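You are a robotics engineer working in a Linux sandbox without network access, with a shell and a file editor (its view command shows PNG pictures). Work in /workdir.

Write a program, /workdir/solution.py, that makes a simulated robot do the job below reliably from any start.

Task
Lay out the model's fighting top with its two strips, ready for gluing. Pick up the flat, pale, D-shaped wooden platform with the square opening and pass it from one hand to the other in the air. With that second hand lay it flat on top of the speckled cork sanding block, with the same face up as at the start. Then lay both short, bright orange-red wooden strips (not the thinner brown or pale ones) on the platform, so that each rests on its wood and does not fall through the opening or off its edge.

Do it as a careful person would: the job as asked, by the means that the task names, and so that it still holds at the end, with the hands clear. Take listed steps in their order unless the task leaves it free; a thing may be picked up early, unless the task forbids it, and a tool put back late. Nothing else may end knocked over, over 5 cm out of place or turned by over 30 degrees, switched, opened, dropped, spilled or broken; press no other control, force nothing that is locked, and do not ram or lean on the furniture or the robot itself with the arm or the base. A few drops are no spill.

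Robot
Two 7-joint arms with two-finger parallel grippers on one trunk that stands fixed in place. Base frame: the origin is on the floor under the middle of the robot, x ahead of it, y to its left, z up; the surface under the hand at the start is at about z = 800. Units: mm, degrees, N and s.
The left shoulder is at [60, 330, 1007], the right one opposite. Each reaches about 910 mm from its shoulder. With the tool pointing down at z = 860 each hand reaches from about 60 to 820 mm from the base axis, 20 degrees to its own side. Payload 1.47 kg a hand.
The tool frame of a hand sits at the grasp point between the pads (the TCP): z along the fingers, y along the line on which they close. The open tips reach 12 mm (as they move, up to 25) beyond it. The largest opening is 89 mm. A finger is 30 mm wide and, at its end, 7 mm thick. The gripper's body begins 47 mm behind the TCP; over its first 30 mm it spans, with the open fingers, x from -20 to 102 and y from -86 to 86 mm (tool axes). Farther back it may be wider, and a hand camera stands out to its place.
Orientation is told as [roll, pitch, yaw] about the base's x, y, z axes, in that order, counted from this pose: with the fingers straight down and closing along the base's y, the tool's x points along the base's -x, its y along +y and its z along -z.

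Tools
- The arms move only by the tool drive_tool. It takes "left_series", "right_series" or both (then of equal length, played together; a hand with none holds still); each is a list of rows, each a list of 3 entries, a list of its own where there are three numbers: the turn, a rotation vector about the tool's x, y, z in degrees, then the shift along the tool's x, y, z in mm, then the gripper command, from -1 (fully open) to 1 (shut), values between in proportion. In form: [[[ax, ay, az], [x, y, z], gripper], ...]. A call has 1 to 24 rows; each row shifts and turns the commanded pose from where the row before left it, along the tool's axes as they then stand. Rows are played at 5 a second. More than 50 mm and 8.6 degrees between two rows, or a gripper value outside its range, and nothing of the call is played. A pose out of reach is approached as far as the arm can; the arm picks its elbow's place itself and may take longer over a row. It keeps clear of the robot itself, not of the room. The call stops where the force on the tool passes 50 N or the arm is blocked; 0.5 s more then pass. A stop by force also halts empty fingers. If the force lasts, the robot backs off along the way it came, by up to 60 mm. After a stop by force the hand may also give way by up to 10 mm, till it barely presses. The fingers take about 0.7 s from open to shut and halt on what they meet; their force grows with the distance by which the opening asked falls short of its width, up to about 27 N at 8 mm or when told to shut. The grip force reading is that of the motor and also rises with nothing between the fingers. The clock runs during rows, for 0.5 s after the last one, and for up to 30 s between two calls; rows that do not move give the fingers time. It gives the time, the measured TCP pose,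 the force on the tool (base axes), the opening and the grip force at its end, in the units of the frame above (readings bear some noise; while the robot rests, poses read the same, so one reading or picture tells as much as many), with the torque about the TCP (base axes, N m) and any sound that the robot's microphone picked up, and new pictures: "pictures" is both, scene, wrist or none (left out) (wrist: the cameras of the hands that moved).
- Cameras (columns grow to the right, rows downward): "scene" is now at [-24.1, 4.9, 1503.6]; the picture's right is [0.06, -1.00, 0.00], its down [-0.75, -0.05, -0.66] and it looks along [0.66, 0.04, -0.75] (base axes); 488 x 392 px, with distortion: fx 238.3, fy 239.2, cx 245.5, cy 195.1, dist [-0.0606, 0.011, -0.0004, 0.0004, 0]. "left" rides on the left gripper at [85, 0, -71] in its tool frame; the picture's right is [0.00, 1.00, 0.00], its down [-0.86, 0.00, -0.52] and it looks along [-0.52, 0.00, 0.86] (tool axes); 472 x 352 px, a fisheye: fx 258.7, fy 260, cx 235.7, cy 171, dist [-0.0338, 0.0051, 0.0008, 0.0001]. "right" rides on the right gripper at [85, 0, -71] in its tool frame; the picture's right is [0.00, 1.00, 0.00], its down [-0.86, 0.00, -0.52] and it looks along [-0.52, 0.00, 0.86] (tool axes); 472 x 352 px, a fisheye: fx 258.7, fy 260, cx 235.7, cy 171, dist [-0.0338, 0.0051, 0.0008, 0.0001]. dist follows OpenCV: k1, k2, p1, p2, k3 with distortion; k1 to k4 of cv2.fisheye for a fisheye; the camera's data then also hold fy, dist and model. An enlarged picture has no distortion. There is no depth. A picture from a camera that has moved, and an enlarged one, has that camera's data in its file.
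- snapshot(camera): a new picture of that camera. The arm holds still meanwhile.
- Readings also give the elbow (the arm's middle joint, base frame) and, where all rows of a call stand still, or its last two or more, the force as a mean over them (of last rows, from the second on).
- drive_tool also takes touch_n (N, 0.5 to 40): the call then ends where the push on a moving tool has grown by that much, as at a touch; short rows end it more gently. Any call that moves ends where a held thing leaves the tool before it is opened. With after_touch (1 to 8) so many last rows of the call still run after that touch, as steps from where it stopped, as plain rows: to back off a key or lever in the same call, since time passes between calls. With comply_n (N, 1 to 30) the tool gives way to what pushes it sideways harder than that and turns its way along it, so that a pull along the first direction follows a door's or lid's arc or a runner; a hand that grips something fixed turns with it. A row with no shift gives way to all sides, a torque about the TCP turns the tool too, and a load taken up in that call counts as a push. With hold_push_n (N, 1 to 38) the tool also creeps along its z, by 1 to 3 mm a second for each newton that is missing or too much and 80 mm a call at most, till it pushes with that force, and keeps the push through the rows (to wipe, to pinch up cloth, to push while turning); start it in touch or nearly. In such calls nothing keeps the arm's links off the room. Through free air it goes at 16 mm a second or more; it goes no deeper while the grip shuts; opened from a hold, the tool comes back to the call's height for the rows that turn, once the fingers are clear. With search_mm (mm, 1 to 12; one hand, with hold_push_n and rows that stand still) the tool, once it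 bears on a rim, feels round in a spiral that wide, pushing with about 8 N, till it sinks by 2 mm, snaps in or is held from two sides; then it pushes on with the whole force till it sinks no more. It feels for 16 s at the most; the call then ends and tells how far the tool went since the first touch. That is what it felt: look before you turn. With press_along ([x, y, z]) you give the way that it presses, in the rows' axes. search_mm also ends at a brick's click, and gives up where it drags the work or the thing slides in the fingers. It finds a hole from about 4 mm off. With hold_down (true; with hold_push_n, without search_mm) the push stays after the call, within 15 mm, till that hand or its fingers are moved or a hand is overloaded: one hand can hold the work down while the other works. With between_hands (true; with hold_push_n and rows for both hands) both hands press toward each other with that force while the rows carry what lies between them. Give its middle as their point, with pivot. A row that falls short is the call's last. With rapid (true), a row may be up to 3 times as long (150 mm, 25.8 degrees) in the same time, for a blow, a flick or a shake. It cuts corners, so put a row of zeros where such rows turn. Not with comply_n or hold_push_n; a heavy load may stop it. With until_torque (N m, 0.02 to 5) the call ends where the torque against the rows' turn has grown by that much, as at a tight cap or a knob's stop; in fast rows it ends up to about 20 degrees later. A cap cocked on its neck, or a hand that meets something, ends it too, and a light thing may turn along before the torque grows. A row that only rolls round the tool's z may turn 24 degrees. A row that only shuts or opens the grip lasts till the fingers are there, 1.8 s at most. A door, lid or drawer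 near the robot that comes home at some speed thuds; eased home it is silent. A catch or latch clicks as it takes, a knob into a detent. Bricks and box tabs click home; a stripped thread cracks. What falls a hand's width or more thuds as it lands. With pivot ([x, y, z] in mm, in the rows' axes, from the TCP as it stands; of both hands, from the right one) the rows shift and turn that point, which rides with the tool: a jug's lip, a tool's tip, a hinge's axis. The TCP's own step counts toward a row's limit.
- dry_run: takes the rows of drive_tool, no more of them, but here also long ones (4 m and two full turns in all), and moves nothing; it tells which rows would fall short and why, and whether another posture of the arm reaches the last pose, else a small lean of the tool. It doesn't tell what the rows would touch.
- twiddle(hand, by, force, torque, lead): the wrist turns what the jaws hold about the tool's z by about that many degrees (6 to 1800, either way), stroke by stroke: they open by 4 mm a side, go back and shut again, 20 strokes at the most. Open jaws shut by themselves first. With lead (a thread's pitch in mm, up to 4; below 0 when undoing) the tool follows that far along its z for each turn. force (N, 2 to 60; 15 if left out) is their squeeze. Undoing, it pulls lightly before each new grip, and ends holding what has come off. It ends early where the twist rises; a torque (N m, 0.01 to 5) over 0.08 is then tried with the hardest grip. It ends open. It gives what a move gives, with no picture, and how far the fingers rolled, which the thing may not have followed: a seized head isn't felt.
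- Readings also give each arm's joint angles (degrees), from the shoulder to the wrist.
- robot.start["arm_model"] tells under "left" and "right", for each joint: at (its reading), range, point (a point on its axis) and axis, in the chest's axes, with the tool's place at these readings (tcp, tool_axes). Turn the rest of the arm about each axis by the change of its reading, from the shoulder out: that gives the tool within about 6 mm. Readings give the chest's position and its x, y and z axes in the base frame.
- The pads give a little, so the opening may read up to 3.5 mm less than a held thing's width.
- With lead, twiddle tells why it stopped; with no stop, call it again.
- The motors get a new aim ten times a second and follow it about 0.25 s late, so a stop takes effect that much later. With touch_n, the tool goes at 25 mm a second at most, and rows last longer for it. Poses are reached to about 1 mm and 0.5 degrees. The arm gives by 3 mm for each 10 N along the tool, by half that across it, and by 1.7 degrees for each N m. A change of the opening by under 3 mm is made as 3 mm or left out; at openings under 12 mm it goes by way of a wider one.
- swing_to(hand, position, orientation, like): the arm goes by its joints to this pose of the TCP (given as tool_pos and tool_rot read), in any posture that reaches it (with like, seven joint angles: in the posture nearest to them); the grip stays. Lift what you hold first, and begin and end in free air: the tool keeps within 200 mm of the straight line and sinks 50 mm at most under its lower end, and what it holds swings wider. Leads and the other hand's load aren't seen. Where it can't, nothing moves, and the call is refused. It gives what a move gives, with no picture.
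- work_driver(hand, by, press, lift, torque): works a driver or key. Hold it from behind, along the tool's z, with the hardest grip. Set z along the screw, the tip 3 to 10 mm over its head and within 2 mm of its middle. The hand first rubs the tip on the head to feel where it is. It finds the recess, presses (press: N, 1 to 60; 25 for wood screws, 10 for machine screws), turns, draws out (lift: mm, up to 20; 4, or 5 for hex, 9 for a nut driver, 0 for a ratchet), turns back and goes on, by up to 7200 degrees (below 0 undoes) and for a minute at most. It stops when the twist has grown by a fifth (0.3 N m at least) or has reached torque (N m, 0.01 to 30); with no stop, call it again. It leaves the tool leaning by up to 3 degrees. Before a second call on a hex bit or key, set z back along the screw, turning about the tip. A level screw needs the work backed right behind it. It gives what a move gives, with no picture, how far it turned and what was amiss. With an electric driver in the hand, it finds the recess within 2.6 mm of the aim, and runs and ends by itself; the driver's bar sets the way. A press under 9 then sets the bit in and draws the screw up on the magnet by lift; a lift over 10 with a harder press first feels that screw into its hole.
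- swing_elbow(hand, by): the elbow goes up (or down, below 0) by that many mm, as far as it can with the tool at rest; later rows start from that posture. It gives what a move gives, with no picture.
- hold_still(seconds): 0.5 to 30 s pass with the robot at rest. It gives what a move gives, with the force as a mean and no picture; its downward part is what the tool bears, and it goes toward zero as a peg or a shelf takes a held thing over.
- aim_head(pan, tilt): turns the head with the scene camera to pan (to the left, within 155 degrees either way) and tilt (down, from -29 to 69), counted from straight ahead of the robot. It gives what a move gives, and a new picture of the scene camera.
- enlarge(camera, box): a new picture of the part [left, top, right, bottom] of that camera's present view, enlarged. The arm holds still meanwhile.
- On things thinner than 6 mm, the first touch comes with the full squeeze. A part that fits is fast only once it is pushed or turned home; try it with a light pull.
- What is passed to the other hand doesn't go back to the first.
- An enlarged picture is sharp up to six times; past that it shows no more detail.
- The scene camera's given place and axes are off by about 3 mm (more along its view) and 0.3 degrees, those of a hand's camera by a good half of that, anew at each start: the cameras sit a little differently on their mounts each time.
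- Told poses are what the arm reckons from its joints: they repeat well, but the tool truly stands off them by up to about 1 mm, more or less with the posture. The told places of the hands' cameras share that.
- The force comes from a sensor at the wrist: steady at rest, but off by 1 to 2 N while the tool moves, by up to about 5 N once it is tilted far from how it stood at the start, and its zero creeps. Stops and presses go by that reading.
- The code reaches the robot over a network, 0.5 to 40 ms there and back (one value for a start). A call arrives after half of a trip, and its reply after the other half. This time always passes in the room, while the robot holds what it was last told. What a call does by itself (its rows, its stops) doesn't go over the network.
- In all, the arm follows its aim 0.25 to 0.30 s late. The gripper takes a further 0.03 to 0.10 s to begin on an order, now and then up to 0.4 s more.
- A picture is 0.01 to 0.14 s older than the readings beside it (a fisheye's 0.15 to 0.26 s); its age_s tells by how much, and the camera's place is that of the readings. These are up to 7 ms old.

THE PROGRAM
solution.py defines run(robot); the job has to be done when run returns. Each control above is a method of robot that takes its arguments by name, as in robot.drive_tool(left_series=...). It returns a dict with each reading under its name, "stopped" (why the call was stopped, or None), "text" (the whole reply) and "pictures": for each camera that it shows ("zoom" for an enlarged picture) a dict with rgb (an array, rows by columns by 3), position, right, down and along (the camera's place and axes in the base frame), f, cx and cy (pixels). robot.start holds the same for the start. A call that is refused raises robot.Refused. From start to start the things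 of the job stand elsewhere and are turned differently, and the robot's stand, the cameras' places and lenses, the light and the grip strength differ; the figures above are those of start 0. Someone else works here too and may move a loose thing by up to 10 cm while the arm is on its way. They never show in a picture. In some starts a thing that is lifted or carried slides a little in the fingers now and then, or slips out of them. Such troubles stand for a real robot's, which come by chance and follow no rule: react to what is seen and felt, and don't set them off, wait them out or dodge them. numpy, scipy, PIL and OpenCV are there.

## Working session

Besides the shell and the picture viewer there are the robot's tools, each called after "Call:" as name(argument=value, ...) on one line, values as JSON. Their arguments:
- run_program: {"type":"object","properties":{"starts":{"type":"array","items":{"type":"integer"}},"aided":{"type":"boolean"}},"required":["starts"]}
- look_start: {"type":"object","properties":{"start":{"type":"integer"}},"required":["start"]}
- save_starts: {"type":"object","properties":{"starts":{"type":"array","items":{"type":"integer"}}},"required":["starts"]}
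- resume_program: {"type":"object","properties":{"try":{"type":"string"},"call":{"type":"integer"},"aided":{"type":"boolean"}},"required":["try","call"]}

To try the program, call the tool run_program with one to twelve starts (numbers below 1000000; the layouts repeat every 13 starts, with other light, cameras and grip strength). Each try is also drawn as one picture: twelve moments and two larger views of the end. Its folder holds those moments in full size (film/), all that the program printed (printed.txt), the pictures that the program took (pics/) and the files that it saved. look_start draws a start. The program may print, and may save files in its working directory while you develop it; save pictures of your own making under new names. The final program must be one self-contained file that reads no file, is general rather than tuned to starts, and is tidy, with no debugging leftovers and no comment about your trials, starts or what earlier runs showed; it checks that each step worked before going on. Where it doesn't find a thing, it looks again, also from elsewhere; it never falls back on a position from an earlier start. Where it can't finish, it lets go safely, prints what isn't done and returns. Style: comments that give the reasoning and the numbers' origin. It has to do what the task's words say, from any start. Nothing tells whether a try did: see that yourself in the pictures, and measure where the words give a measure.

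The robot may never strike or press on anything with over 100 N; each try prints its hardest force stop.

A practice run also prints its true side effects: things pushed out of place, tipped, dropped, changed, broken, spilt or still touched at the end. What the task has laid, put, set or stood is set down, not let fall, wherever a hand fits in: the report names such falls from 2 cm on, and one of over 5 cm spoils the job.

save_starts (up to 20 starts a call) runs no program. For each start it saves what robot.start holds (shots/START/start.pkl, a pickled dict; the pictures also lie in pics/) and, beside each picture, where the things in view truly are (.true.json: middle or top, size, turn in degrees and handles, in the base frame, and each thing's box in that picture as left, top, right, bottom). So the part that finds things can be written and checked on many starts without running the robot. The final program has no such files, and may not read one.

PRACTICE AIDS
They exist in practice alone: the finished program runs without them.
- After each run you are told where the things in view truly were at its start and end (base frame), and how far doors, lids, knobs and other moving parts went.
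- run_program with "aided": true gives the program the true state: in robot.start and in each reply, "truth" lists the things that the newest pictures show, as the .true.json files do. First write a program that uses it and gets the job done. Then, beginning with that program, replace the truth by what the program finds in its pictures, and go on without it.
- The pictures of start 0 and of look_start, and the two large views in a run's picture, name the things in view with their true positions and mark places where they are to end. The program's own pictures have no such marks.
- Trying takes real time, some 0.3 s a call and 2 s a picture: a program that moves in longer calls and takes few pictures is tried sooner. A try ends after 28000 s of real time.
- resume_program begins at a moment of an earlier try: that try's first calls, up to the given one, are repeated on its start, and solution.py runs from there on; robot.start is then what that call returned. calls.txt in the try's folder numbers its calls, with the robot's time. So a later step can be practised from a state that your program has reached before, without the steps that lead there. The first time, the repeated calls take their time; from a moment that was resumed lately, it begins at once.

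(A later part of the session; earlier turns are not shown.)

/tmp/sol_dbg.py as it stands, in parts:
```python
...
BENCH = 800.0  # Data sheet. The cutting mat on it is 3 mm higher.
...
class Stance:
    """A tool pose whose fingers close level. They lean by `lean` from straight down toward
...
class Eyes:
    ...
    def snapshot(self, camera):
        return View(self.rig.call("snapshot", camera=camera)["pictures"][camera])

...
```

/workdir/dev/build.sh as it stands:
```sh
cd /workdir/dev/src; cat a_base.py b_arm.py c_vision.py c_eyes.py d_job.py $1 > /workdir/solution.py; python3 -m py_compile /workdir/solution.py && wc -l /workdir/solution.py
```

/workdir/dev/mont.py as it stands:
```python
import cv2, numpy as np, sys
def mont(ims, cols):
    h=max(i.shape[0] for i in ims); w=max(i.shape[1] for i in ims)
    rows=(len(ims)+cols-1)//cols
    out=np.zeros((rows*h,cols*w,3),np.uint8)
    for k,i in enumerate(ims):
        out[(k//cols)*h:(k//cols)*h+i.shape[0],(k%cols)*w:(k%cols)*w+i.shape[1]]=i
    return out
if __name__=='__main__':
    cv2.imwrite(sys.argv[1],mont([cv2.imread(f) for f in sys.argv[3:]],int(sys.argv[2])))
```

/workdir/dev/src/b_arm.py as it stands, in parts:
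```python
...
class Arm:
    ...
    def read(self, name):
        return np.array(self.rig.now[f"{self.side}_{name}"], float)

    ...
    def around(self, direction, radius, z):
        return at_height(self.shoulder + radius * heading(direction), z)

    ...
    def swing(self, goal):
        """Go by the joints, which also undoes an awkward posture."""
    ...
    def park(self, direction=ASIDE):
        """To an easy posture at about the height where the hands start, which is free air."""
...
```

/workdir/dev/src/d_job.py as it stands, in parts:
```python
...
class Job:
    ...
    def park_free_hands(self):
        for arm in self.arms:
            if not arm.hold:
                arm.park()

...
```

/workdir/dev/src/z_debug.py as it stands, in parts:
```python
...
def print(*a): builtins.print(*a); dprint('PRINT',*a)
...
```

View /workdir/dev/m1.png

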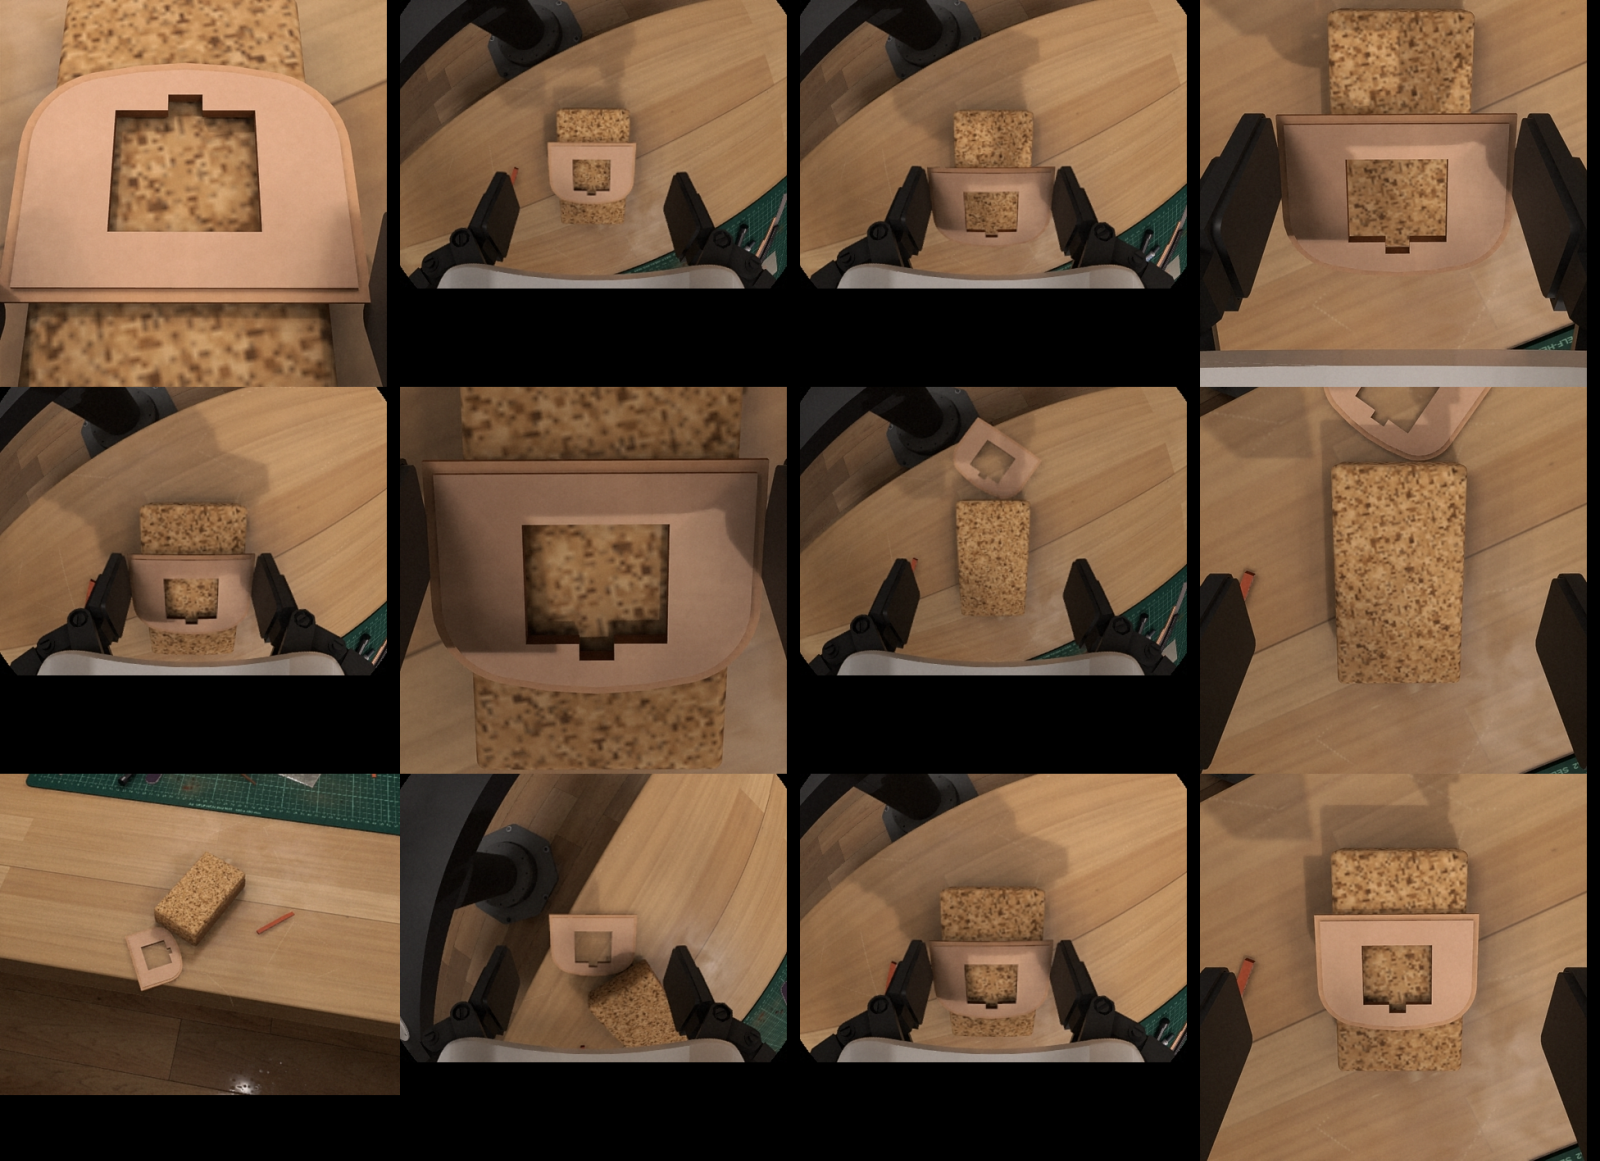

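View /workdir/dev/m2.png

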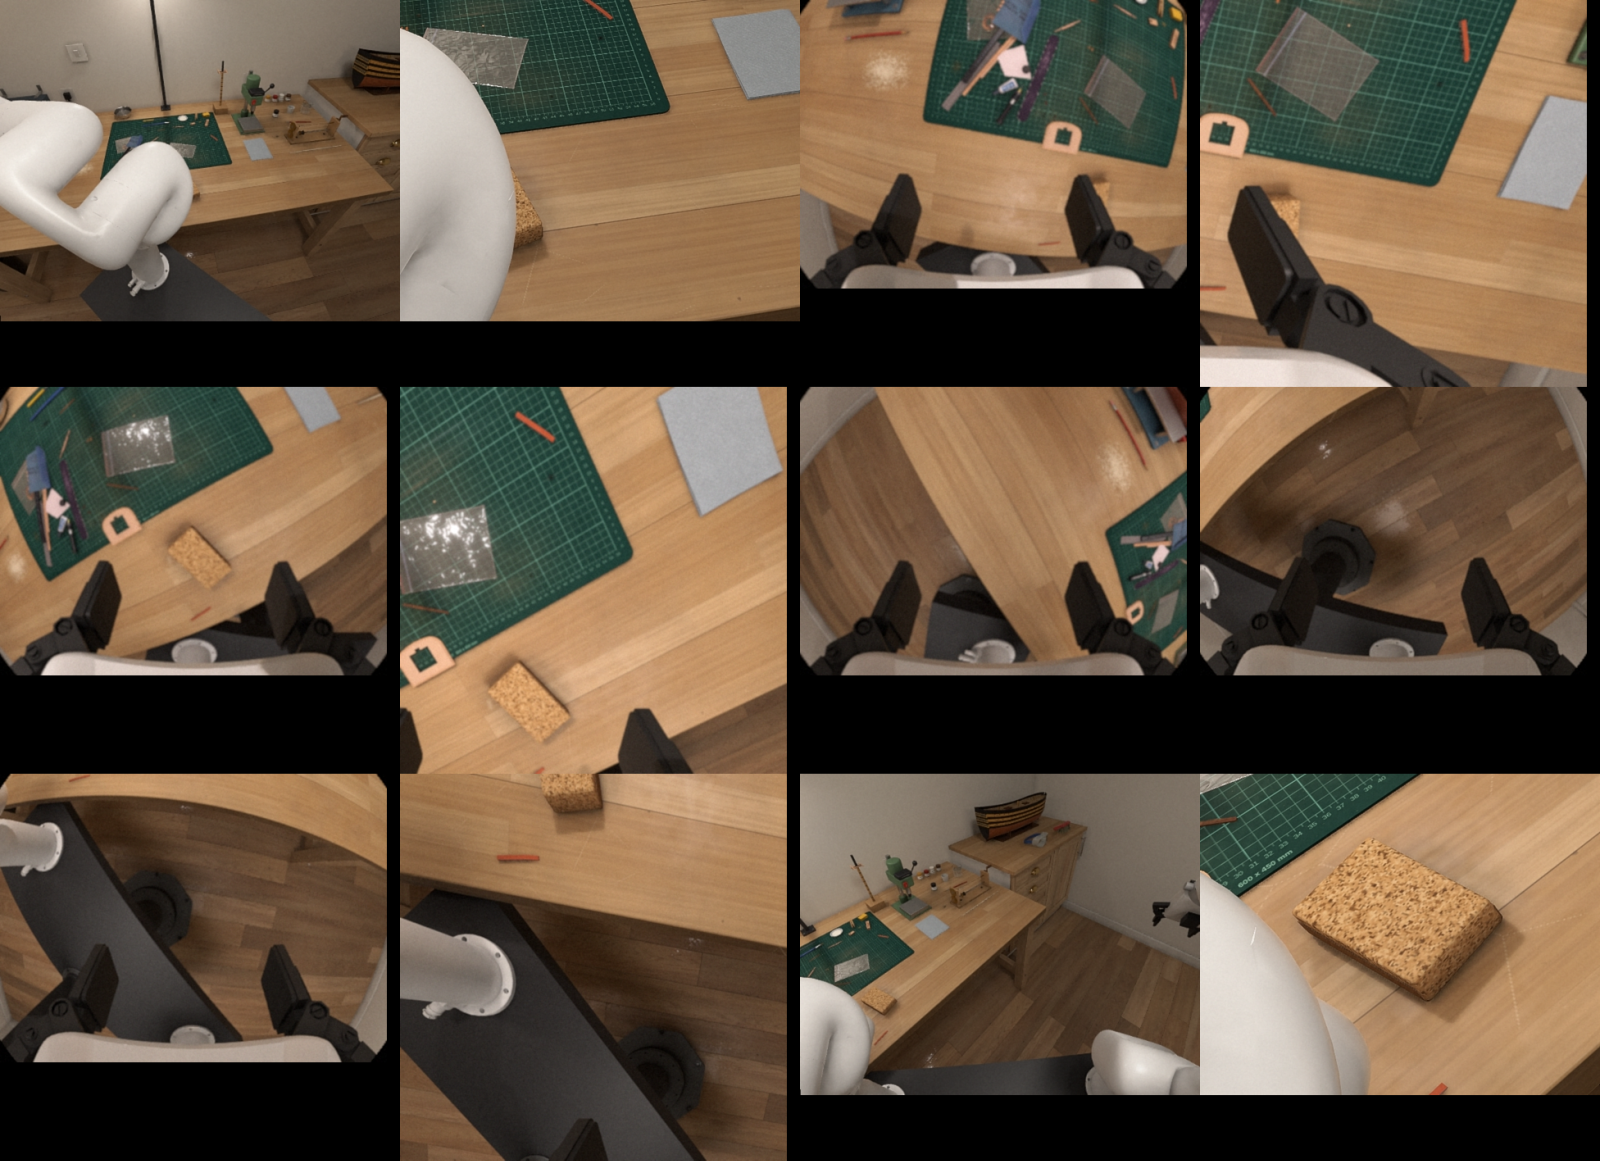

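```bash
cd /workdir; cp solution.py dev/final_v4.py; cp -r dev/src dev/src_v4; sh dev/build.sh z_debug.py
```

```text
1426 /workdir/solution.py
```

Call:
run_program(starts=[102,103], aided=true)

```text
start 102: the program ran to its end; ended at 249 s after 166 calls; force stops 0; side effects: none; picture: runs/038_start102/film.png
truly, at the start (base frame, mm): fighting top middle [731.0, 147.0, 805.0], turned -86.0 degrees; sanding block middle [453.0, 105.0, 815.0], turned -26.0 degrees; notched trestletree middle [743.0, -107.0, 805.0], turned -173.0 degrees; notched trestletree middle [442.0, 9.0, 802.0], turned -48.0 degrees; pin vice middle [671.0, 241.0, 810.0], turned -22.0 degrees; walnut batten middle [691.0, 87.0, 804.0], turned -129.0 degrees; glue tube middle [698.0, 256.0, 807.0], turned -141.0 degrees; marker cap middle [705.0, 327.0, 807.0], turned 156.0 degrees
truly, at the end (base frame, mm): fighting top middle [453.0, 104.0, 832.0], turned 155.0 degrees; sanding block middle [453.0, 105.0, 815.0], turned -26.0 degrees; notched trestletree middle [443.0, 84.0, 835.0], turned -25.0 degrees; notched trestletree middle [460.0, 125.0, 835.0], turned -25.0 degrees
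truly, parts that move: vice knob turns from 0 (shut) to 2160 (open) degrees: 0 at the start, 0 to 0 on the way, 0 at the end; sanding disc turns from 0 (shut) to 360 (open) degrees: 0 at the start, 0 to 0 on the way, 0 at the end; drill switch turns from -12 (shut) to 12 (open) degrees: -12 at the start, -12 to -12 on the way, -12 at the end; drill quill slides from 0 (shut) to 30 (open) mm: -0 at the start, -0 to -0 on the way, -0 at the end; drill chuck turns from 0 (shut) to 360 (open) degrees: 0 at the start, 0 to 0 on the way, 0 at the end; drill feed lever turns from 0 (shut) to 60 (open) degrees: -0 at the start, -0 to -0 on the way, -0 at the end
Trying again: the right hand didn't arrive (out of reach).
Done: the platform lies on the block with both strips on it.

start 103: the program ran to its end; ended at 379 s after 259 calls; force stops 0; side effects: none; picture: runs/038_start103/film.png
truly, at the start (base frame, mm): fighting top middle [389.0, 573.0, 805.0], turned -135.0 degrees; sanding block middle [374.0, 408.0, 815.0], turned -120.0 degrees; notched trestletree middle [716.0, 500.0, 805.0], turned -105.0 degrees; notched trestletree middle [246.0, 368.0, 802.0], turned -34.0 degrees; walnut batten middle [462.0, 586.0, 804.0], turned -84.0 degrees; pin vice middle [339.0, 680.0, 810.0], turned 23.0 degrees; empty zip bag middle [541.0, 585.0, 804.0], its own corners [[472.0, 622.0, 804.0], [530.0, 501.0, 804.0], [613.0, 540.0, 804.0], [556.0, 662.0, 804.0]], 100% lying open; nail file middle [412.0, 694.0, 805.0], turned 33.0 degrees; glue tube middle [348.0, 710.0, 807.0], turned -96.0 degrees; glue tube cap middle [329.0, 712.0, 810.0], turned -96.0 degrees; black bottle cap middle [398.0, 717.0, 807.0], turned -45.0 degrees; paper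 scrap middle [386.0, 738.0, 804.0], its own corners [[360.0, 729.0, 803.0], [397.0, 698.0, 803.0], [421.0, 758.0, 804.0], [385.0, 767.0, 806.0]], 100% lying open; cutting mat middle [555.0, 697.0, 801.0], turned -45.0 degrees; lime strip middle [370.0, 769.0, 804.0], turned -164.0 degrees; narrow lime strip middle [395.0, 770.0, 804.0], turned -164.0 degrees; marker cap middle [303.0, 765.0, 807.0], turned -159.0 degrees
truly, at the end (base frame, mm): fighting top middle [372.0, 408.0, 832.0], turned 61.0 degrees; sanding block middle [374.0, 408.0, 815.0], turned -120.0 degrees; notched trestletree middle [352.0, 422.0, 835.0], turned -119.0 degrees; notched trestletree middle [390.0, 399.0, 835.0], turned -120.0 degrees
truly, parts that move: drill switch turns from -12 (shut) to 12 (open) degrees: -12 at the start, -12 to -12 on the way, -12 at the end; drill chuck turns from 0 (shut) to 360 (open) degrees: 0 at the start, 0 to 0 on the way, 0 at the end; drill quill slides from 0 (shut) to 30 (open) mm: -0 at the start, -0 to -0 on the way, -0 at the end
Done: the platform lies on the block with both strips on it.
```

```bash
cd /workdir; grep -n "didn't arrive" -B32 -A52 runs/038_start102/debug.txt | cut -c1-190; echo; echo =====103; grep -E "SWING|SIGHT|snapshot|aim_head" runs/038_start103/debug.txt | head -60 | cut -c1-170; for d in runs/03[0-5]_start{12,25,38,51,64,77,90,9,22,35,48,61,74,87}; do [ -f $d/debug.txt ] && echo $d $(grep -m1 "SWING left" $d/debug.txt | cut -c1-110); done
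```

```text
81-46 t77 r 1 p [531.4 172.8 887. ] r [  0.  60. -75.] q [-125  -44  149   87   91   72 -121] ez 1184 w 73.9 F [ 0.3 -0.3  1.2] 
82-47 t78 l 1 p [519.1 219.4 894.1] r [ -0.  58. 105.] q [-88  60  84 140  -5  25 -82] ez 1145 w 89.0 F [ 0.1 -0.1 -0.1] 
83-48 t80 l 6 p [507.1 265.  923.8] r [ -0.  58. 105.] q [-98  61  89 139  -5  35 -82] ez 1149 w 89.0 F [ 0.3 -0.3 -0.1] 
84->> lay_platform
85->> size_up_block
86->> approach 
87-49 t81 l 5 p [447.6 273.4 989.7] r [  0.  58. 105.] q [-116   63  106  146   -3   44  -76] ez 1152 w 89.0 F [ 0.2 -0.1 -0.3] 
88-50 t84 SWING left p [ 129.3  724.  1090.1] q [-72 -31  -6 132  -4  59   3] ez 1284 None
89-52 t90 r 21 p [424.1 116.7 894.7] r [ -0.  60. 154.] q [-96 -72 146  43 152 -76 -75] ez 1053 w 73.9 F [0.4 0.2 0.2] 
90-53 t92 r 4 p [424.  117.7 884.8] r [  1.  60. 155.] q [-96 -74 146  41 152 -77 -75] ez 1043 w 73.9 F [ 0.5 -0.1 -0.1] 
91-<< approach ('right', (array([454.5, 102.4, 833. ]), np.float64(154.58149171205898)))
92-   HOLD before [ 6.7  0.  35.2] 60 err [-1.5  1.2  0.3] -0.4 tilt 0
93->> measure_hold right
94-54 snapshot {'camera': 'right'}
95-55 enlarge {'camera': 'right', 'box': [135, 113, 339, 306]}
96-   HOLD after [ 8.5 -0.  38.4] 59.8 err [ 1.9 -0.4  0.3] -0.4 tilt 0
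97->> set_down right [454.5 102.4 833. ] 154.58149171205898 
98-56 t93 r 4 p [420.4 118.1 870.5] r [ -0.  60. 154.] q [-95 -75 146  43 152 -75 -73] ez 1040 w 73.9 F [ 0.2 -0.1  0.1] 
99-   TRUE before lower [('figh', array([453., 103., 857.]), 155.0), ('sand', array([453., 105., 815.]), -26.0), ('notc', array([442.,   9., 802.]), -48.0)]
100->> lower Stance(point=array([420.7, 118.5, 845. ]), yaw=np.float64(334.581491712059), lean=np.float64(59.80307308148175))
101-57 t95 r 6 p [421.3 118.9 853.4] r [  0.  60. 154.] q [-97 -78 147  38 152 -77 -73] ez 1022 w 73.9 F [0.1 0.1 0.2] 
102-58 t98 r 15 p [421.2 118.6 845.5] r [  0.  60. 155.] q [-96 -78 147  39 152 -76 -72] ez 1021 w 73.9 F [ 0.6 -0.3  0.5] TOUCH
103-59 t98 r 2 p [421.2 118.7 845.5] r [  0.  60. 155.] q [-96 -78 147  39 152 -76 -72] ez 1021 w 73.9 F [ 0.4 -0.2  0.5] 
104-<< lower 0.5295358168829125
105-   TRUE after lower [('figh', array([454., 103., 832.]), 155.0), ('sand', array([453., 105., 815.]), -26.0), ('notc', array([442.,   9., 802.]), -48.0)]
106->> cork_shows right
107-60 snapshot {'camera': 'right'}
108-61 enlarge {'camera': 'right', 'box': [162, 126, 313, 267]}
109-62 t100 r 3 p [421.3 118.8 846.4] r [  0.  60. 155.] q [-96 -78 147  40 152 -76 -72] ez 1021 w 73.9 F [ 0.8 -0.3  0.2] 
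110-63 t101 r 1 p [421.3 118.8 846.4] r [  0.  60. 155.] q [-96 -78 147  40 152 -76 -72] ez 1021 w 83.2 F [0.5 0.  0.4] 
111-64 t102 r 5 p [421.4 118.5 894.3] r [  0.  60. 155.] q [-96 -73 146  41 151 -77 -75] ez 1050 w 83.2 F [0.3 0.1 0.1] 
112-65 t102 r 3 p [421.3 118.6 894.1] r [  0.  60. 155.] q [-96 -73 146  41 151 -77 -75] ez 1050 w 83.2 F [0.4 0.  0. ] 
113:PRINT Trying again: the right hand didn't arrive (out of reach).
114->> back_off
115-66 t103 r 5 p [421.3 118.6 894. ] r [  0.  60. 155.] q [-96 -73 146  41 151 -77 -75] ez 1050 w 83.2 F [ 0.5 -0.2  0.1] 
116-67 t104 r 5 p [421.3 118.6 894.1] r [  0.  60. 155.] q [-96 -73 146  41 151 -77 -75] ez 1050 w 83.2 F [0.6 0.3 0.1] 
117-68 t109 SWING right p [ 259.2 -676.4 1089.9] q [-73 -31  10 131   7  59  -6] ez 1283 None
118-69 t110 r 1 p [ 259.2 -676.3 1089.9] r [ -0.  20. 120.] q [-72 -31   9 132   7  59  -6] ez 1283 w 89.0 F [0.1 0.2 0.3] 
119->> lay_platform
120->> size_up_block
121->> reach_for ('platform', array([454.5, 102.4, 833. ]), np.float64(154.6)) 
122->> approach 
123-71 t115 r 24 p [ 382.7   37.3 1018.4] r [  -0.   20. -132.] q [-24 -30  63 125  38  53 -27] ez 1271 w 89.0 F [0.3 0.  0.3] 
124-72 t120 r 20 p [445.5 106.4 906.2] r [ -0.  20. -25.] q [-108  -37  138   83   41   81 -132] ez 1215 w 89.0 F [ 0.2 -0.4  0.3] 
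125-73 t121 r 4 p [445.4 107.3 906.1] r [ -0.  20. -25.] q [-108  -37  138   83   41   82 -132] ez 1214 w 89.0 F [-0.1  0.   0.4] 
126-<< approach ('right', ('carry', 0, 20))
127->> measure right ('platform', array([454.5, 102.4, 833. ]), np.float64(154.6))
128-74 snapshot {'camera': 'right'}
129-75 enlarge {'camera': 'right', 'box': [126, 99, 341, 304]}
130-   SIGHT right platform 80 [452.7 103.  833. ] 154.7 s0.86 err [-0.3  0.  -0.5] -0.3 tilt 0
131-   SIGHT right platform 80 [423.5 134.  833. ] 335.6 s0.27 err [-29.5  31.   -0.5] -179.4 tilt 0
132-76 t124 r 5 p [443.1 107.  882.1] r [ -0.  20. -26.] q [-109  -38  140   85   41   78 -132] ez 1211 w 83.8 F [ 0.2 -0.1  0.6] 
133-   TRUE before lower [('figh', array([453., 103., 832.]), 155.0), ('sand', array([453., 105., 815.]), -26.0), ('notc', array([442.,   9., 802.]), -48.0)]
134->> lower Stance(point=array([443.1, 107.6, 848.6]), yaw=np.float64(154.69374297083078), lean=20)
135-77 t126 r 8 p [442.7 108.9 854.5] r [  0.  20. -25.] q [-109  -40  141   87   43   75 -135] ez 1205 w 83.8 F [ 0.1 -0.2  0.3] 
136-78 t129 r 11 p [442.8 107.  843. ] r [ -0.  20. -25.] q [-109  -41  141   87   43   75 -135] ez 1199 w 83.8 F [0.  0.  0.4] 
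137-79 t130 r 2 p [442.8 107.  843.2] r [ -0.  20. -25.] q [-109  -41  141   87   43   75 -135] ez 1199 w 83.8 F [ 0.  -0.2  0.5] 
138-<< lower -5.367906627123489
139-   TRUE after lower [('figh', array([453., 103., 832.]), 155.0), ('sand', array([453., 105., 815.]), -26.0), ('notc', array([442.,   9., 802.]), -48.0)]
140-80 t131 r 3 p [442.7 107.9 847.3] r [  0.  20. -25.] q [-109  -40  141   87   44   75 -135] ez 1202 w 83.8 F [0.1 0.3 0. ] 
141->> take right ('carry', 0, 20) ('platform', array([452.7, 103. , 833. ]), np.float64(154.7))
142-81 t133 r 1 p [442.7 107.9 847.3] r [  0.  20. -25.] q [-109  -40  141   87   44   75 -135] ez 1202 w 73.9 F [0.2 0.1 0.4] 
143-82 t134 r 5 p [442.6 107.3 902.2] r [ -0.  20. -26.] q [-108  -37  138   83   41   81 -132] ez 1215 w 73.9 F [ 0.1 -0.2 -0.3] 
144->> approach 
145-84 t136 r 3 p [444.7 107.8 891.8] r [  0.  20. -26.] q [-108  -38  138   84   42   79 -133] ez 1212 w 73.9 F [0.3 0.  0.5] 
146-<< approach ('right', (array([454.5, 102.4, 833. ]), np.float64(154.58149171205898)))
147-   HOLD before [-16.4   0.   14. ] 20 err [-0.6  0.2 -4.5] -0.5 tilt 0
148->> measure_hold right
149-85 snapshot {'camera': 'right'}
150-86 enlarge {'camera': 'right', 'box': [130, 145, 336, 330]}
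151-   HOLD after [-19.2  -0.   13. ] 19.8 err [ 2.  -1.1 -4.5] -0.5 tilt 0
152->> set_down right [454.5 102.4 833. ] 154.58149171205898 
153-87 t137 r 4 p [442.9 107.9 876.8] r [  0.  20. -26.] q [-109  -38  140   86   41   77 -133] ez 1211 w 73.9 F [ 0.  -0.2  0. ] 
154-   TRUE before lower [('figh', array([454., 103., 861.]), 155.0), ('sand', array([453., 105., 815.]), -26.0), ('notc', array([442.,   9., 802.]), -48.0)]
155->> lower Stance(point=array([442.2, 108.3, 851.8]), yaw=np.float64(154.58149171205898), lean=np.float64(19.8))
156-88 t139 r 6 p [441.5 108.7 860.9] r [  0.  20. -26.] q [-108  -39  141   87   42   75 -134] ez 1207 w 73.9 F [ 0.3 -0.2  0.3] 
157-89 t142 r 16 p [441.7 108.7 847.5] r [  0.  20. -26.] q [-109  -40  141   87   43   74 -135] ez 1202 w 73.9 F [0.4 0.3 0.5] TOUCH
158-90 t143 r 2 p [441.8 108.7 847.5] r [  0.  20. -26.] q [-109  -40  141   87   43   74 -135] ez 1202 w 73.9 F [0.2 0.  0. ] 
159-<< lower -4.251514297587278
160-   TRUE after lower [('figh', array([453., 104., 832.]), 155.0), ('sand', array([453., 105., 815.]), -26.0), ('notc', array([442.,   9., 802.]), -48.0)]
161->> cork_shows right
162-91 snapshot {'camera': 'right'}
163-92 enlarge {'camera': 'right', 'box': [157, 184, 310, 316]}
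164-93 t144 r 3 p [441.8 108.6 848.6] r [  0.  20. -26.] q [-109  -40  141   87   43   74 -134] ez 1202 w 73.9 F [ 0.7 -0.2  0.2] 
165-94 t145 r 1 p [441.9 108.7 848.6] r [  0.  20. -25.] q [-109  -40  141   87   43   75 -135] ez 1201 w 83.5 F [0.5 0.3 0.2] 

=====103
1 t3 SWING left p [ -45.7  716.2 1089.8] q [-95 -31  -8 132  -6  59   4] ez 1284 None
2 t7 SWING right p [ 388.4 -558.9 1090. ] q [-24 -31  -8 132  -6  59   4] ez 1284 None
3 snapshot {'camera': 'scene'}
   SIGHT scene strip 230 [721.3 497.7 804.5] 74.0 s1.00 err [ 5.3 -2.3 -2. ] -1.0 tilt 0
   SIGHT scene strip 65 [721.4 497.2 804.5] 73.7 s1.00 err [ 5.4 -2.8 -2. ] -1.3 tilt 0
20 t55 SWING left p [ 288.5  657.8 1090.1] q [-42 -31  -9 131  -7  59   6] ez 1283 None
21 snapshot {'camera': 'left'}
   SIGHT left platform 230 [390.2 572.3 804.5] 224.4 s0.60 err [ 1.2 -0.7 -2. ] -0.6 tilt 0
   SIGHT left platform 80 [389.7 572.4 804.5] 224.7 s0.76 err [ 0.7 -0.6 -2. ] -0.3 tilt 0
   SIGHT left platform 80 [428.4 540.7 804.5] 225.2 s0.22 err [ 39.4 -32.3  -2. ] 0.2 tilt 0
   SIGHT left platform 80 [384.3 585.4 833. ] 224.9 s0.53 err [-4.7 12.4 26.5] -0.1 tilt 0
   SIGHT left platform 80 [415.4 546.4 833. ] 45.9 s0.24 err [ 26.4 -26.6  26.5] -179.1 tilt 0
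   SIGHT left strip 230 [718.3 498.7 804.5] 74.0 s1.00 err [ 2.3 -1.3 -2. ] -1.0 tilt 0
   SIGHT left strip 230 [716.1 500.2 804.5] 74.2 s1.00 err [ 0.1  0.2 -2. ] -0.8 tilt 0
   SIGHT left strip 230 [246.8 370.9 804.5] 146.6 s1.00 err [0.8 2.9 1. ] 0.6 tilt 0
   SIGHT left strip 65 [246.6 370.3 804.5] 146.6 s1.00 err [0.6 2.3 1. ] 0.6 tilt 0
37 t73 SWING left p [ 446.7  433.5 1090.1] q [-26 -31   9 132   6  59  -5] ez 1284 None
38 snapshot {'camera': 'left'}
   SIGHT left block 230 [264.7 266.5 830. ] 91.8 s0.53 err [-109.3 -141.5    0. ] 31.8 tilt 0
49 t85 SWING left p [ -44.   715.8 1090.1] q [-95 -31  -7 132  -5  59   4] ez 1284 None
50 snapshot {'camera': 'left'}
60 t94 SWING right p [ 446.3 -224.  1089.8] q [  3 -31   9 131   6  59  -5] ez 1284 None
61 snapshot {'camera': 'right'}
   SIGHT right block 230 [ 327.2 -130.4  830. ] 171.3 s0.60 err [ -46.8 -538.4    0. ] -68.7 tilt 0
   SIGHT right block 230 [ 324.5 -128.8  830. ] 181.0 s0.63 err [ -49.5 -536.8    0. ] -59.0 tilt 0
   SIGHT right block 105 [ 325.7 -134.   830. ] 167.2 s0.31 err [ -48.3 -542.     0. ] -72.8 tilt 0
   SIGHT right block 105 [ 325.7 -134.   830. ] 167.2 s0.31 err [ -48.3 -542.     0. ] -72.8 tilt 0
   SIGHT right block 105 [ 325.8 -127.5  830. ] 176.5 s0.25 err [ -48.2 -535.5    0. ] -63.5 tilt 0
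   SIGHT right block 105 [ 293.1 -121.9  830. ] 155.1 s0.27 err [ -80.9 -529.9    0. ] -84.9 tilt 0
70 t102 SWING right p [ 287.4   -1.2 1089.8] q [ 44 -31   8 132   6  59  -4] ez 1284 None
71 snapshot {'camera': 'right'}
78 t111 SWING right p [ 389.1 -557.5 1090.3] q [-24 -31  -7 131  -5  59   5] ez 1284 None
79 snapshot {'camera': 'right'}
85 aim_head {'pan': 75.2, 'tilt': 44.7} None
86 snapshot {'camera': 'scene'}
99 aim_head {'pan': -4.799999999999997, 'tilt': 44.7} None
100 snapshot {'camera': 'scene'}
   SIGHT scene block 230 [363.5 384.1 830. ] 59.8 s0.82 err [-10.5 -23.9   0. ] -0.2 tilt 0
   SIGHT scene block 230 [374.4 402.7 830. ] 59.8 s0.87 err [ 0.4 -5.3  0. ] -0.2 tilt 0
   SIGHT scene block 105 [363.8 385.5 830. ] 58.5 s0.85 err [-10.2 -22.5   0. ] -1.5 tilt 0
   SIGHT scene block 105 [374.6 402.  830. ] 60.0 s0.89 err [ 0.6 -6.   0. ] -0.0 tilt 0
107 snapshot {'camera': 'right'}
   SIGHT right block 105 [372.  409.9 830. ] 60.0 s0.90 err [-2.   1.9  0. ] 0.0 tilt 0
   SIGHT right block 105 [362. 393. 830.] 59.8 s0.62 err [-12. -15.   0.] -0.2 tilt 0
110 t148 SWING right p [ 389.8 -557.2 1090.4] q [-24 -31  -8 132  -6  59   4] ez 1284 None
116 snapshot {'camera': 'left'}
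   SIGHT left platform 80 [388.8 572.6 804.5] 224.8 s0.78 err [-0.2 -0.4 -2. ] -0.2 tilt 0
   SIGHT left platform 80 [351.1 605.4 804.5] 46.0 s0.27 err [-37.9  32.4  -2. ] -179.0 tilt 0
139 t189 SWING left p [ -43.7  715.8 1089.9] q [-95 -31  -7 132  -5  59   5] ez 1284 None
146 snapshot {'camera': 'left'}
   SIGHT left platform 80 [468.7 318.5 803. ] 238.3 s0.74 err [-0.3 -0.5 -0.5] 0.3 tilt 0
   SIGHT left platform 80 [448.3 284.7 803. ] 59.3 s0.22 err [-20.7 -34.3  -0.5] -178.7 tilt 0
163 snapshot {'camera': 'left'}
172 t246 SWING left p [ -44.7  716.9 1089.8] q [-96 -31  -6 132  -5  59   4] ez 1283 None
176 snapshot {'camera': 'right'}
182 snapshot {'camera': 'right'}
188 snapshot {'camera': 'right'}
   SIGHT right platform 80 [370.4 411.5 833. ] 60.9 s0.83 err [-0.6  3.5 -0.5] -0.1 tilt 0
   SIGHT right platform 80 [378.8 451.3 833. ] 240.4 s0.29 err [ 7.8 43.3 -0.5] 179.4 tilt 0
   SIGHT right block 105 [372.3 411.  830. ] 60.2 s0.89 err [-1.7  3.   0. ] 0.2 tilt 0
runs/035_start12 1 t4 SWING left p [-153.6 668. 1089.8] q [-118 -31 -2 131 -1 59 1] ez 1285 None
runs/035_start25 1 t4 SWING left p [-160.7 664. 1090.4] q [-120 -31 -2 132 -2 59 1] ez 1285 None
runs/030_start64 1 t3 SWING left p [-145.1 673.6 1089.9] q [-117 -31 -2 132 -1 58 1] ez 1285 None
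runs/034_start64 1 t3 SWING left p [-144.7 673.7 1089.9] q [-117 -31 -2 132 -2 59 1] ez 1285 None
runs/030_start77 1 t3 SWING left p [ -98.2 697.2 1089.4] q [-110 -31 -2 132 -2 59 1] ez 1284 None
runs/034_start77 1 t3 SWING left p [ -98.2 698.2 1089.8] q [-110 -31 -2 132 -1 59 1] ez 1284 None
runs/030_start90 1 t3 SWING left p [-124.8 685. 1089.9] q [-114 -31 -2 132 -1 59 1] ez 1285 None
runs/034_start90 1 t3 SWING left p [-124.2 685.1 1090.2] q [-114 -31 -2 132 -2 59 1] ez 1285 None
runs/035_start9 1 t3 SWING left p [-175.6 653.4 1089.9] q [-122 -31 -2 132 -2 59 1] ez 1284 None
runs/035_start22 1 t3 SWING left p [ -87.4 701.8 1090.1] q [-108 -31 -2 132 -2 58 1] ez 1284 None
runs/030_start61 1 t3 SWING left p [ -39.2 717.9 1089.9] q [-94 -31 -7 132 -5 59 4] ez 1284 None
runs/030_start74 1 t3 SWING left p [-147.9 671.7 1090. ] q [-117 -31 -2 132 -1 59 1] ez 1285 None
runs/034_start87 1 t3 SWING left p [ -48. 714.9 1090. ] q [-95 -31 -8 132 -6 59 4] ez 1284 None
```

```bash
cd /workdir; python3 dev/mont.py dev/m1.png 3 $(for d in 037_start103 037_start100 034_start64 034_start77 034_start90 034_start87 030_start61 030_start74 035_start12; do ls runs/$d/pics/00[1-9]_scene.png | head -1; done); for d in runs/034_start{64,77,90,87} runs/030_start{61,74}; do echo $d $(grep -c "search_tile" $d/debug.txt) $(grep -E "snapshot" $d/debug.txt | head -5 | cut -d"'" -f4 | tr '\n' ' '); done; cat dev/off.py | head -60
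```

```text
runs/034_start64 28 scene left left right left
runs/034_start77 29 scene left left right left
runs/034_start90 29 scene left left right left
runs/034_start87 30 scene right scene left left
runs/030_start61 32 scene right scene left left
runs/030_start74 28 scene right scene left left
import pickle,glob,sys,numpy as np,cv2,time
sys.path.insert(0,'/workdir/dev')
from mont import mont
def dprint(*a): pass
src=''.join(open('/workdir/dev/src/'+f).read() for f in ('a_base.py','b_arm.py','c_vision.py','c_eyes.py','d_job.py'))
exec(src)
np.set_printoptions(precision=1,suppress=True,linewidth=200)
NAMES={'platform':'fighting top','block':'sanding block','strip':'notched trestletree'}
def log(run):
    out=[]
    with open(run+'/log.pkl','rb') as f:
        while True:
            try: out.append(pickle.load(f))
            except EOFError: return out
def truths(e,kind): return [Thing(kind,np.array(t['centre'],float)+UP*(t['size'][2]/2-(0.5 if kind!='block' else 0)),t['yaw'],t.get('tilt',0)) for t in e['truth'] if t['name']==NAMES[kind]]
def centre_of(v,z=803):
    H,W=v.rgb.shape[:2]; L=v.lens; d=v.axes@[(W/2-L['cx'])/L['f'],(H/2-L['cy'])/L['f'],1]
    return v.eye+d*(z-v.eye[2])/d[2]
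def g8(a,lo,hi): return cv2.cvtColor((np.clip((a-lo)/(hi-lo),0,1)*255).astype(np.uint8),cv2.COLOR_GRAY2BGR)
def bgr(p):
    st=np.arange(-p.middle,p.middle+1)*p.mm; x,y=np.meshgrid(st,st)
    im=lookup(p.view.rgb,p.view.project(p.centre+np.stack([x,y,0*x],-1)))
    return (im*(0.5+0.5*p.shown[...,None]))[:,:,::-1].clip(0,255).astype(np.uint8).copy()
class FakeRig:
    def __init__(s,e): s.now=e['now']
def setup(e):
    rig=FakeRig(e); arms=[Arm(rig,x) for x in ('left','right')]
    for a in arms:
        if a.side in e.get('hold',{}):
            k,turn,lean,off=e['hold'][a.side]; a.hold=Grip(k,'carry',turn,lean,off,73.7 if k=='platform' and turn%180==0 else 56.6 if k=='platform' else 5,84,69)
    cam=e['args'].get('camera')
    return Eyes(rig,arms),next((a for a in arms if a.side==cam),None),cam,View(e['pic'])
def draw(im,p,T,col=(255,0,0)):
    O=PATTERN[T.kind]
    for c in p.cells(T.point+O[:,:2]@T.axes[:,:2].T): cv2.circle(im,tuple(int(round(x)) for x in c),1,col,-1)
    return im
```

View /workdir/dev/m1.png

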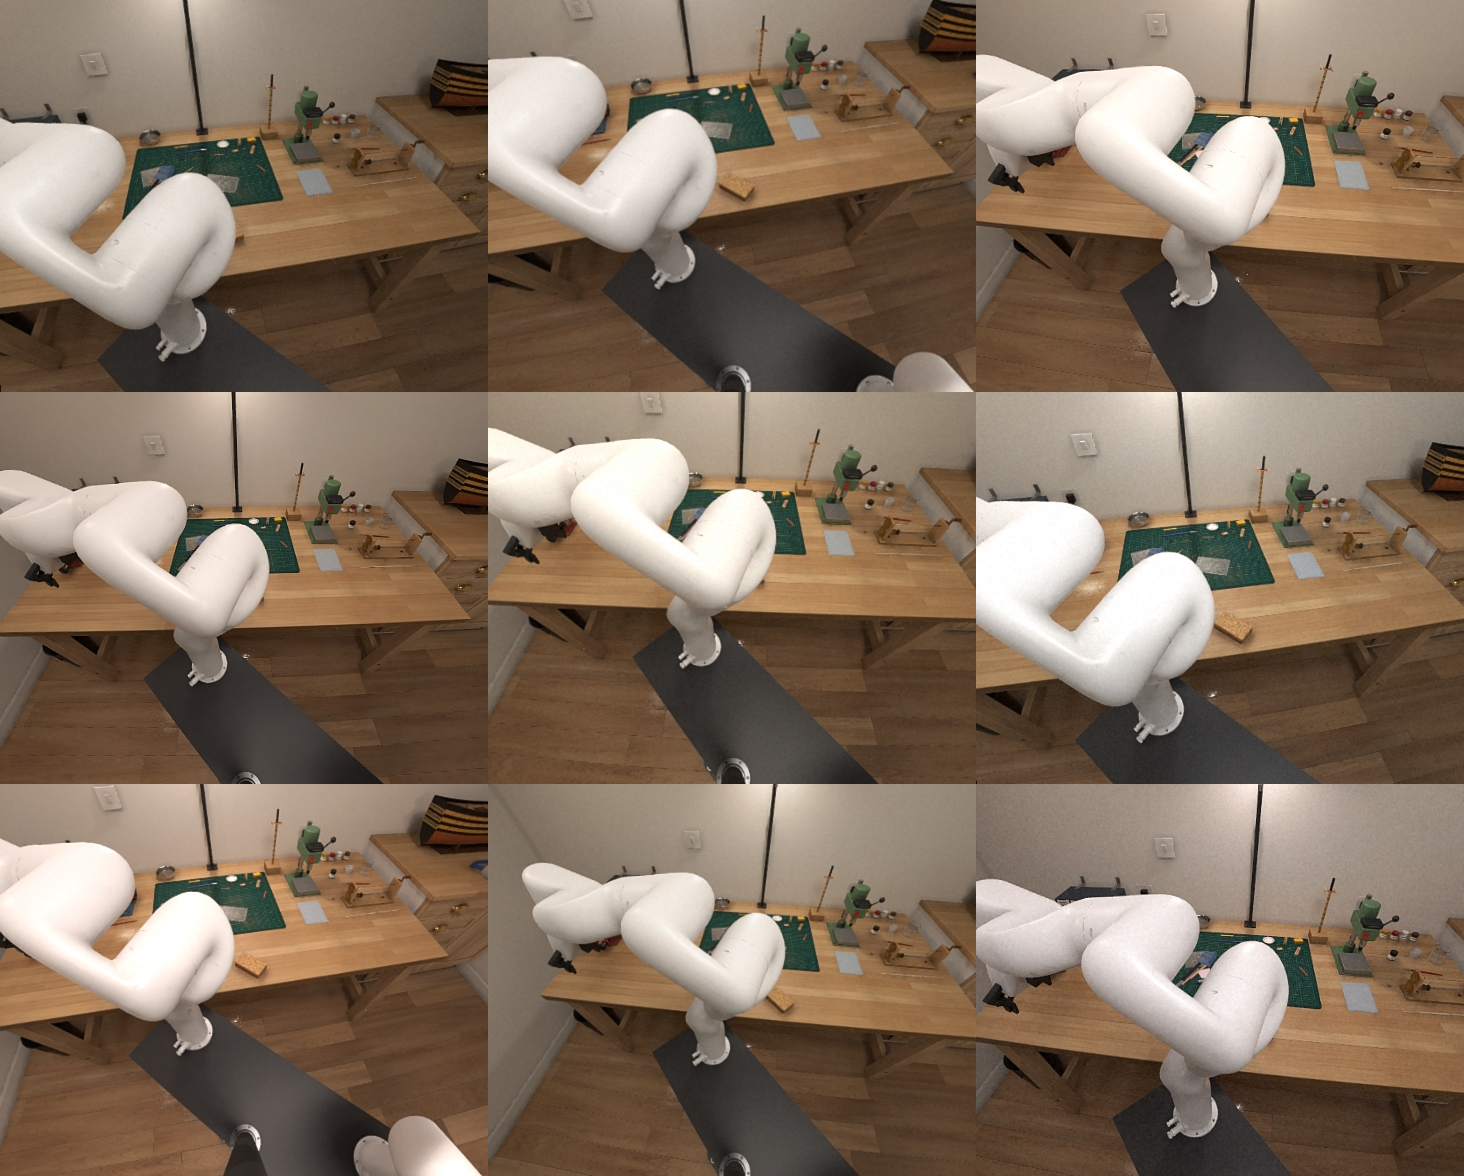

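```bash
cd /workdir; cat > dev/src/x_exp.py <<'E'

def run(robot):
    job=Job(robot); job.park_free_hands(); a=job.arms[0]; ims=[]
    for d,r,z,lean in ((70,600,290,20),(70,680,290,20),(50,640,290,20),(90,640,290,20),(70,700,350,45),(45,400,290,20)):
        w=a.facing+d
        try: a.swing(Stance(a.around(w,r,BENCH+z),w,lean))
        except Trouble as t: print(t)
        print(d,r,z,a.read('joint angles'),a.read('elbow'))
        job.eyes.snapshot('scene')
    a.park(); print(a.read('joint angles'),a.read('elbow'),job.arms[1].read('elbow'),job.eyes.pan)
E
sh dev/build.sh x_exp.py
```

```text
1357 /workdir/solution.py
```

Call:
run_program(starts=[103,74], aided=true)

```text
start 103: the program ran to its end; ended at 19 s after 15 calls; force stops 0; side effects: none; picture: runs/039_start103/film.png
truly, at the start (base frame, mm): fighting top middle [389.0, 573.0, 805.0], turned -135.0 degrees; sanding block middle [374.0, 408.0, 815.0], turned -120.0 degrees; notched trestletree middle [716.0, 500.0, 805.0], turned -105.0 degrees; notched trestletree middle [246.0, 368.0, 802.0], turned -34.0 degrees; walnut batten middle [462.0, 586.0, 804.0], turned -84.0 degrees; pin vice middle [339.0, 680.0, 810.0], turned 23.0 degrees; empty zip bag middle [541.0, 585.0, 804.0], its own corners [[472.0, 622.0, 804.0], [530.0, 501.0, 804.0], [613.0, 540.0, 804.0], [556.0, 662.0, 804.0]], 100% lying open; nail file middle [412.0, 694.0, 805.0], turned 33.0 degrees; glue tube middle [348.0, 710.0, 807.0], turned -96.0 degrees; glue tube cap middle [329.0, 712.0, 810.0], turned -96.0 degrees; black bottle cap middle [398.0, 717.0, 807.0], turned -45.0 degrees; paper scrap middle [386.0, 738.0, 804.0], its own corners [[360.0, 729.0, 803.0], [397.0, 698.0, 803.0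], [421.0, 758.0, 804.0], [385.0, 767.0, 806.0]], 100% lying open; cutting mat middle [555.0, 697.0, 801.0], turned -45.0 degrees; lime strip middle [370.0, 769.0, 804.0], turned -164.0 degrees; narrow lime strip middle [395.0, 770.0, 804.0], turned -164.0 degrees; marker cap middle [303.0, 765.0, 807.0], turned -159.0 degrees
truly, at the end (base frame, mm): fighting top middle [389.0, 573.0, 805.0], turned -135.0 degrees; sanding block middle [374.0, 408.0, 815.0], turned -120.0 degrees; notched trestletree middle [716.0, 500.0, 805.0], turned -105.0 degrees; notched trestletree middle [246.0, 368.0, 802.0], turned -34.0 degrees; marker cap middle [303.0, 765.0, 807.0], turned -159.0 degrees
truly, parts that move: vice jaw slides from 0 (shut) to 18 (open) mm: 0 at the start, 0 to 0 on the way, 0 at the end; sanding disc turns from 0 (shut) to 360 (open) degrees: 0 at the start, 0 to 0 on the way, 0 at the end; sander switch turns from -12 (shut) to 12 (open) degrees: -12 at the start, -12 to -12 on the way, -12 at the end; carriages drawer slides from 0 (shut) to 100 (open) mm: 0 at the start, 0 to 0 on the way, 0 at the end
70 600 290 [-98.8   8.4  -7.   93.2   1.3  58.8  -1. ] [  39.   422.  1288.9]
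70 680 290 [-103.1   26.6   -3.    67.9    1.5   65.9   -0.9] [  17.1  503.  1246. ]
50 640 290 [-83.6  16.5  -2.2  82.6   0.8  60.8  -0.5] [  73.  463. 1273.]
90 640 290 [-122.7   16.9   -3.4   82.1    1.7   61.2   -1.1] [ -16.2  441.9 1272.1]
70 700 350 [-103.4   14.1   -2.1   89.8    0.8   31.4   -0.4] [  30.1  448.  1277.8]
45 400 290 [-72.5 -31.2  -6.  132.   -4.5  59.2   3.7] [  22.1  229.  1285. ]
[-95.2 -31.5  -7.8 132.   -5.5  59.4   4.4] [  63.1  221.  1283.8] [ -42.9 -293.  1284. ] 35.2

start 74: the program ran to its end; ended at 19 s after 15 calls; force stops 0; side effects: none; picture: runs/039_start74/film.png
truly, at the start (base frame, mm): fighting top middle [483.0, 621.0, 805.0], turned -41.0 degrees; sanding block middle [374.0, 303.0, 815.0], turned 90.0 degrees; notched trestletree middle [786.0, 495.0, 805.0], turned -158.0 degrees; notched trestletree middle [123.0, 467.0, 802.0], turned 171.0 degrees; pin vice middle [375.0, 645.0, 810.0], turned 23.0 degrees; walnut batten middle [497.0, 551.0, 804.0], turned -84.0 degrees; glue tube cap middle [364.0, 677.0, 810.0], turned -96.0 degrees; glue tube middle [383.0, 675.0, 807.0], turned -96.0 degrees; nail file middle [447.0, 658.0, 805.0], turned 33.0 degrees; black bottle cap middle [434.0, 682.0, 807.0], turned -45.0 degrees; paper scrap middle [422.0, 703.0, 804.0], its own corners [[396.0, 693.0, 803.0], [432.0, 663.0, 803.0], [457.0, 723.0, 804.0], [421.0, 731.0, 806.0]], 100% lying open; empty zip bag middle [577.0, 549.0, 804.0], its own corners [[508.0, 587.0, 804.0], [565.0, 465.0, 804.0], [649.0, 505.0, 804.0], [591.0, 627.0, 804.0]], 100% lying open; marker cap middle [338.0, 730.0, 807.0], turned -159.0 degrees; steel rule middle [346.0, 729.0, 803.0], turned -164.0 degrees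; lime strip middle [405.0, 734.0, 804.0], turned -164.0 degrees; narrow lime strip middle [430.0, 735.0, 804.0], turned -164.0 degrees
truly, at the end (base frame, mm): fighting top middle [483.0, 621.0, 805.0], turned -41.0 degrees; sanding block middle [374.0, 303.0, 815.0], turned 90.0 degrees; notched trestletree middle [786.0, 495.0, 805.0], turned -158.0 degrees; notched trestletree middle [123.0, 467.0, 802.0], turned 171.0 degrees
truly, parts that move: vice knob turns from 0 (shut) to 2160 (open) degrees: 0 at the start, 0 to 0 on the way, 0 at the end; vice jaw slides from 0 (shut) to 18 (open) mm: 0 at the start, 0 to 0 on the way, 0 at the end; sanding disc turns from 0 (shut) to 360 (open) degrees: 0 at the start, 0 to 0 on the way, 0 at the end
70 600 290 [-114.7    8.2   -7.2   93.5    1.4   58.5   -0.8] [  15.   412.  1290.1]
70 680 290 [-119.    26.3   -3.4   68.5    1.9   65.3   -0.8] [ -28.1  483.  1247. ]
50 640 290 [-102.5   16.3    1.6   82.9   -0.8   60.6    0.5] [  33.   460.  1273.1]
90 640 290 [-135.5   16.7   -7.    82.4    2.6   61.1   -1.4] [ -40.  419. 1273.]
70 700 350 [-1.199e+02  1.390e+01 -1.600e+00  9.030e+01  4.000e-01  3.090e+01
 -1.000e-01] [  -1.8  433.9 1278.9]
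45 400 290 [-102.3  -31.6    4.6  132.4    3.4   59.    -2.8] [  87.1  224.  1284.1]
[-113.1  -31.5   -6.2  132.2   -4.6   59.3    4. ] [  97.1  227.9 1284. ] [ -48.9 -322.  1284.1] 51.3
```

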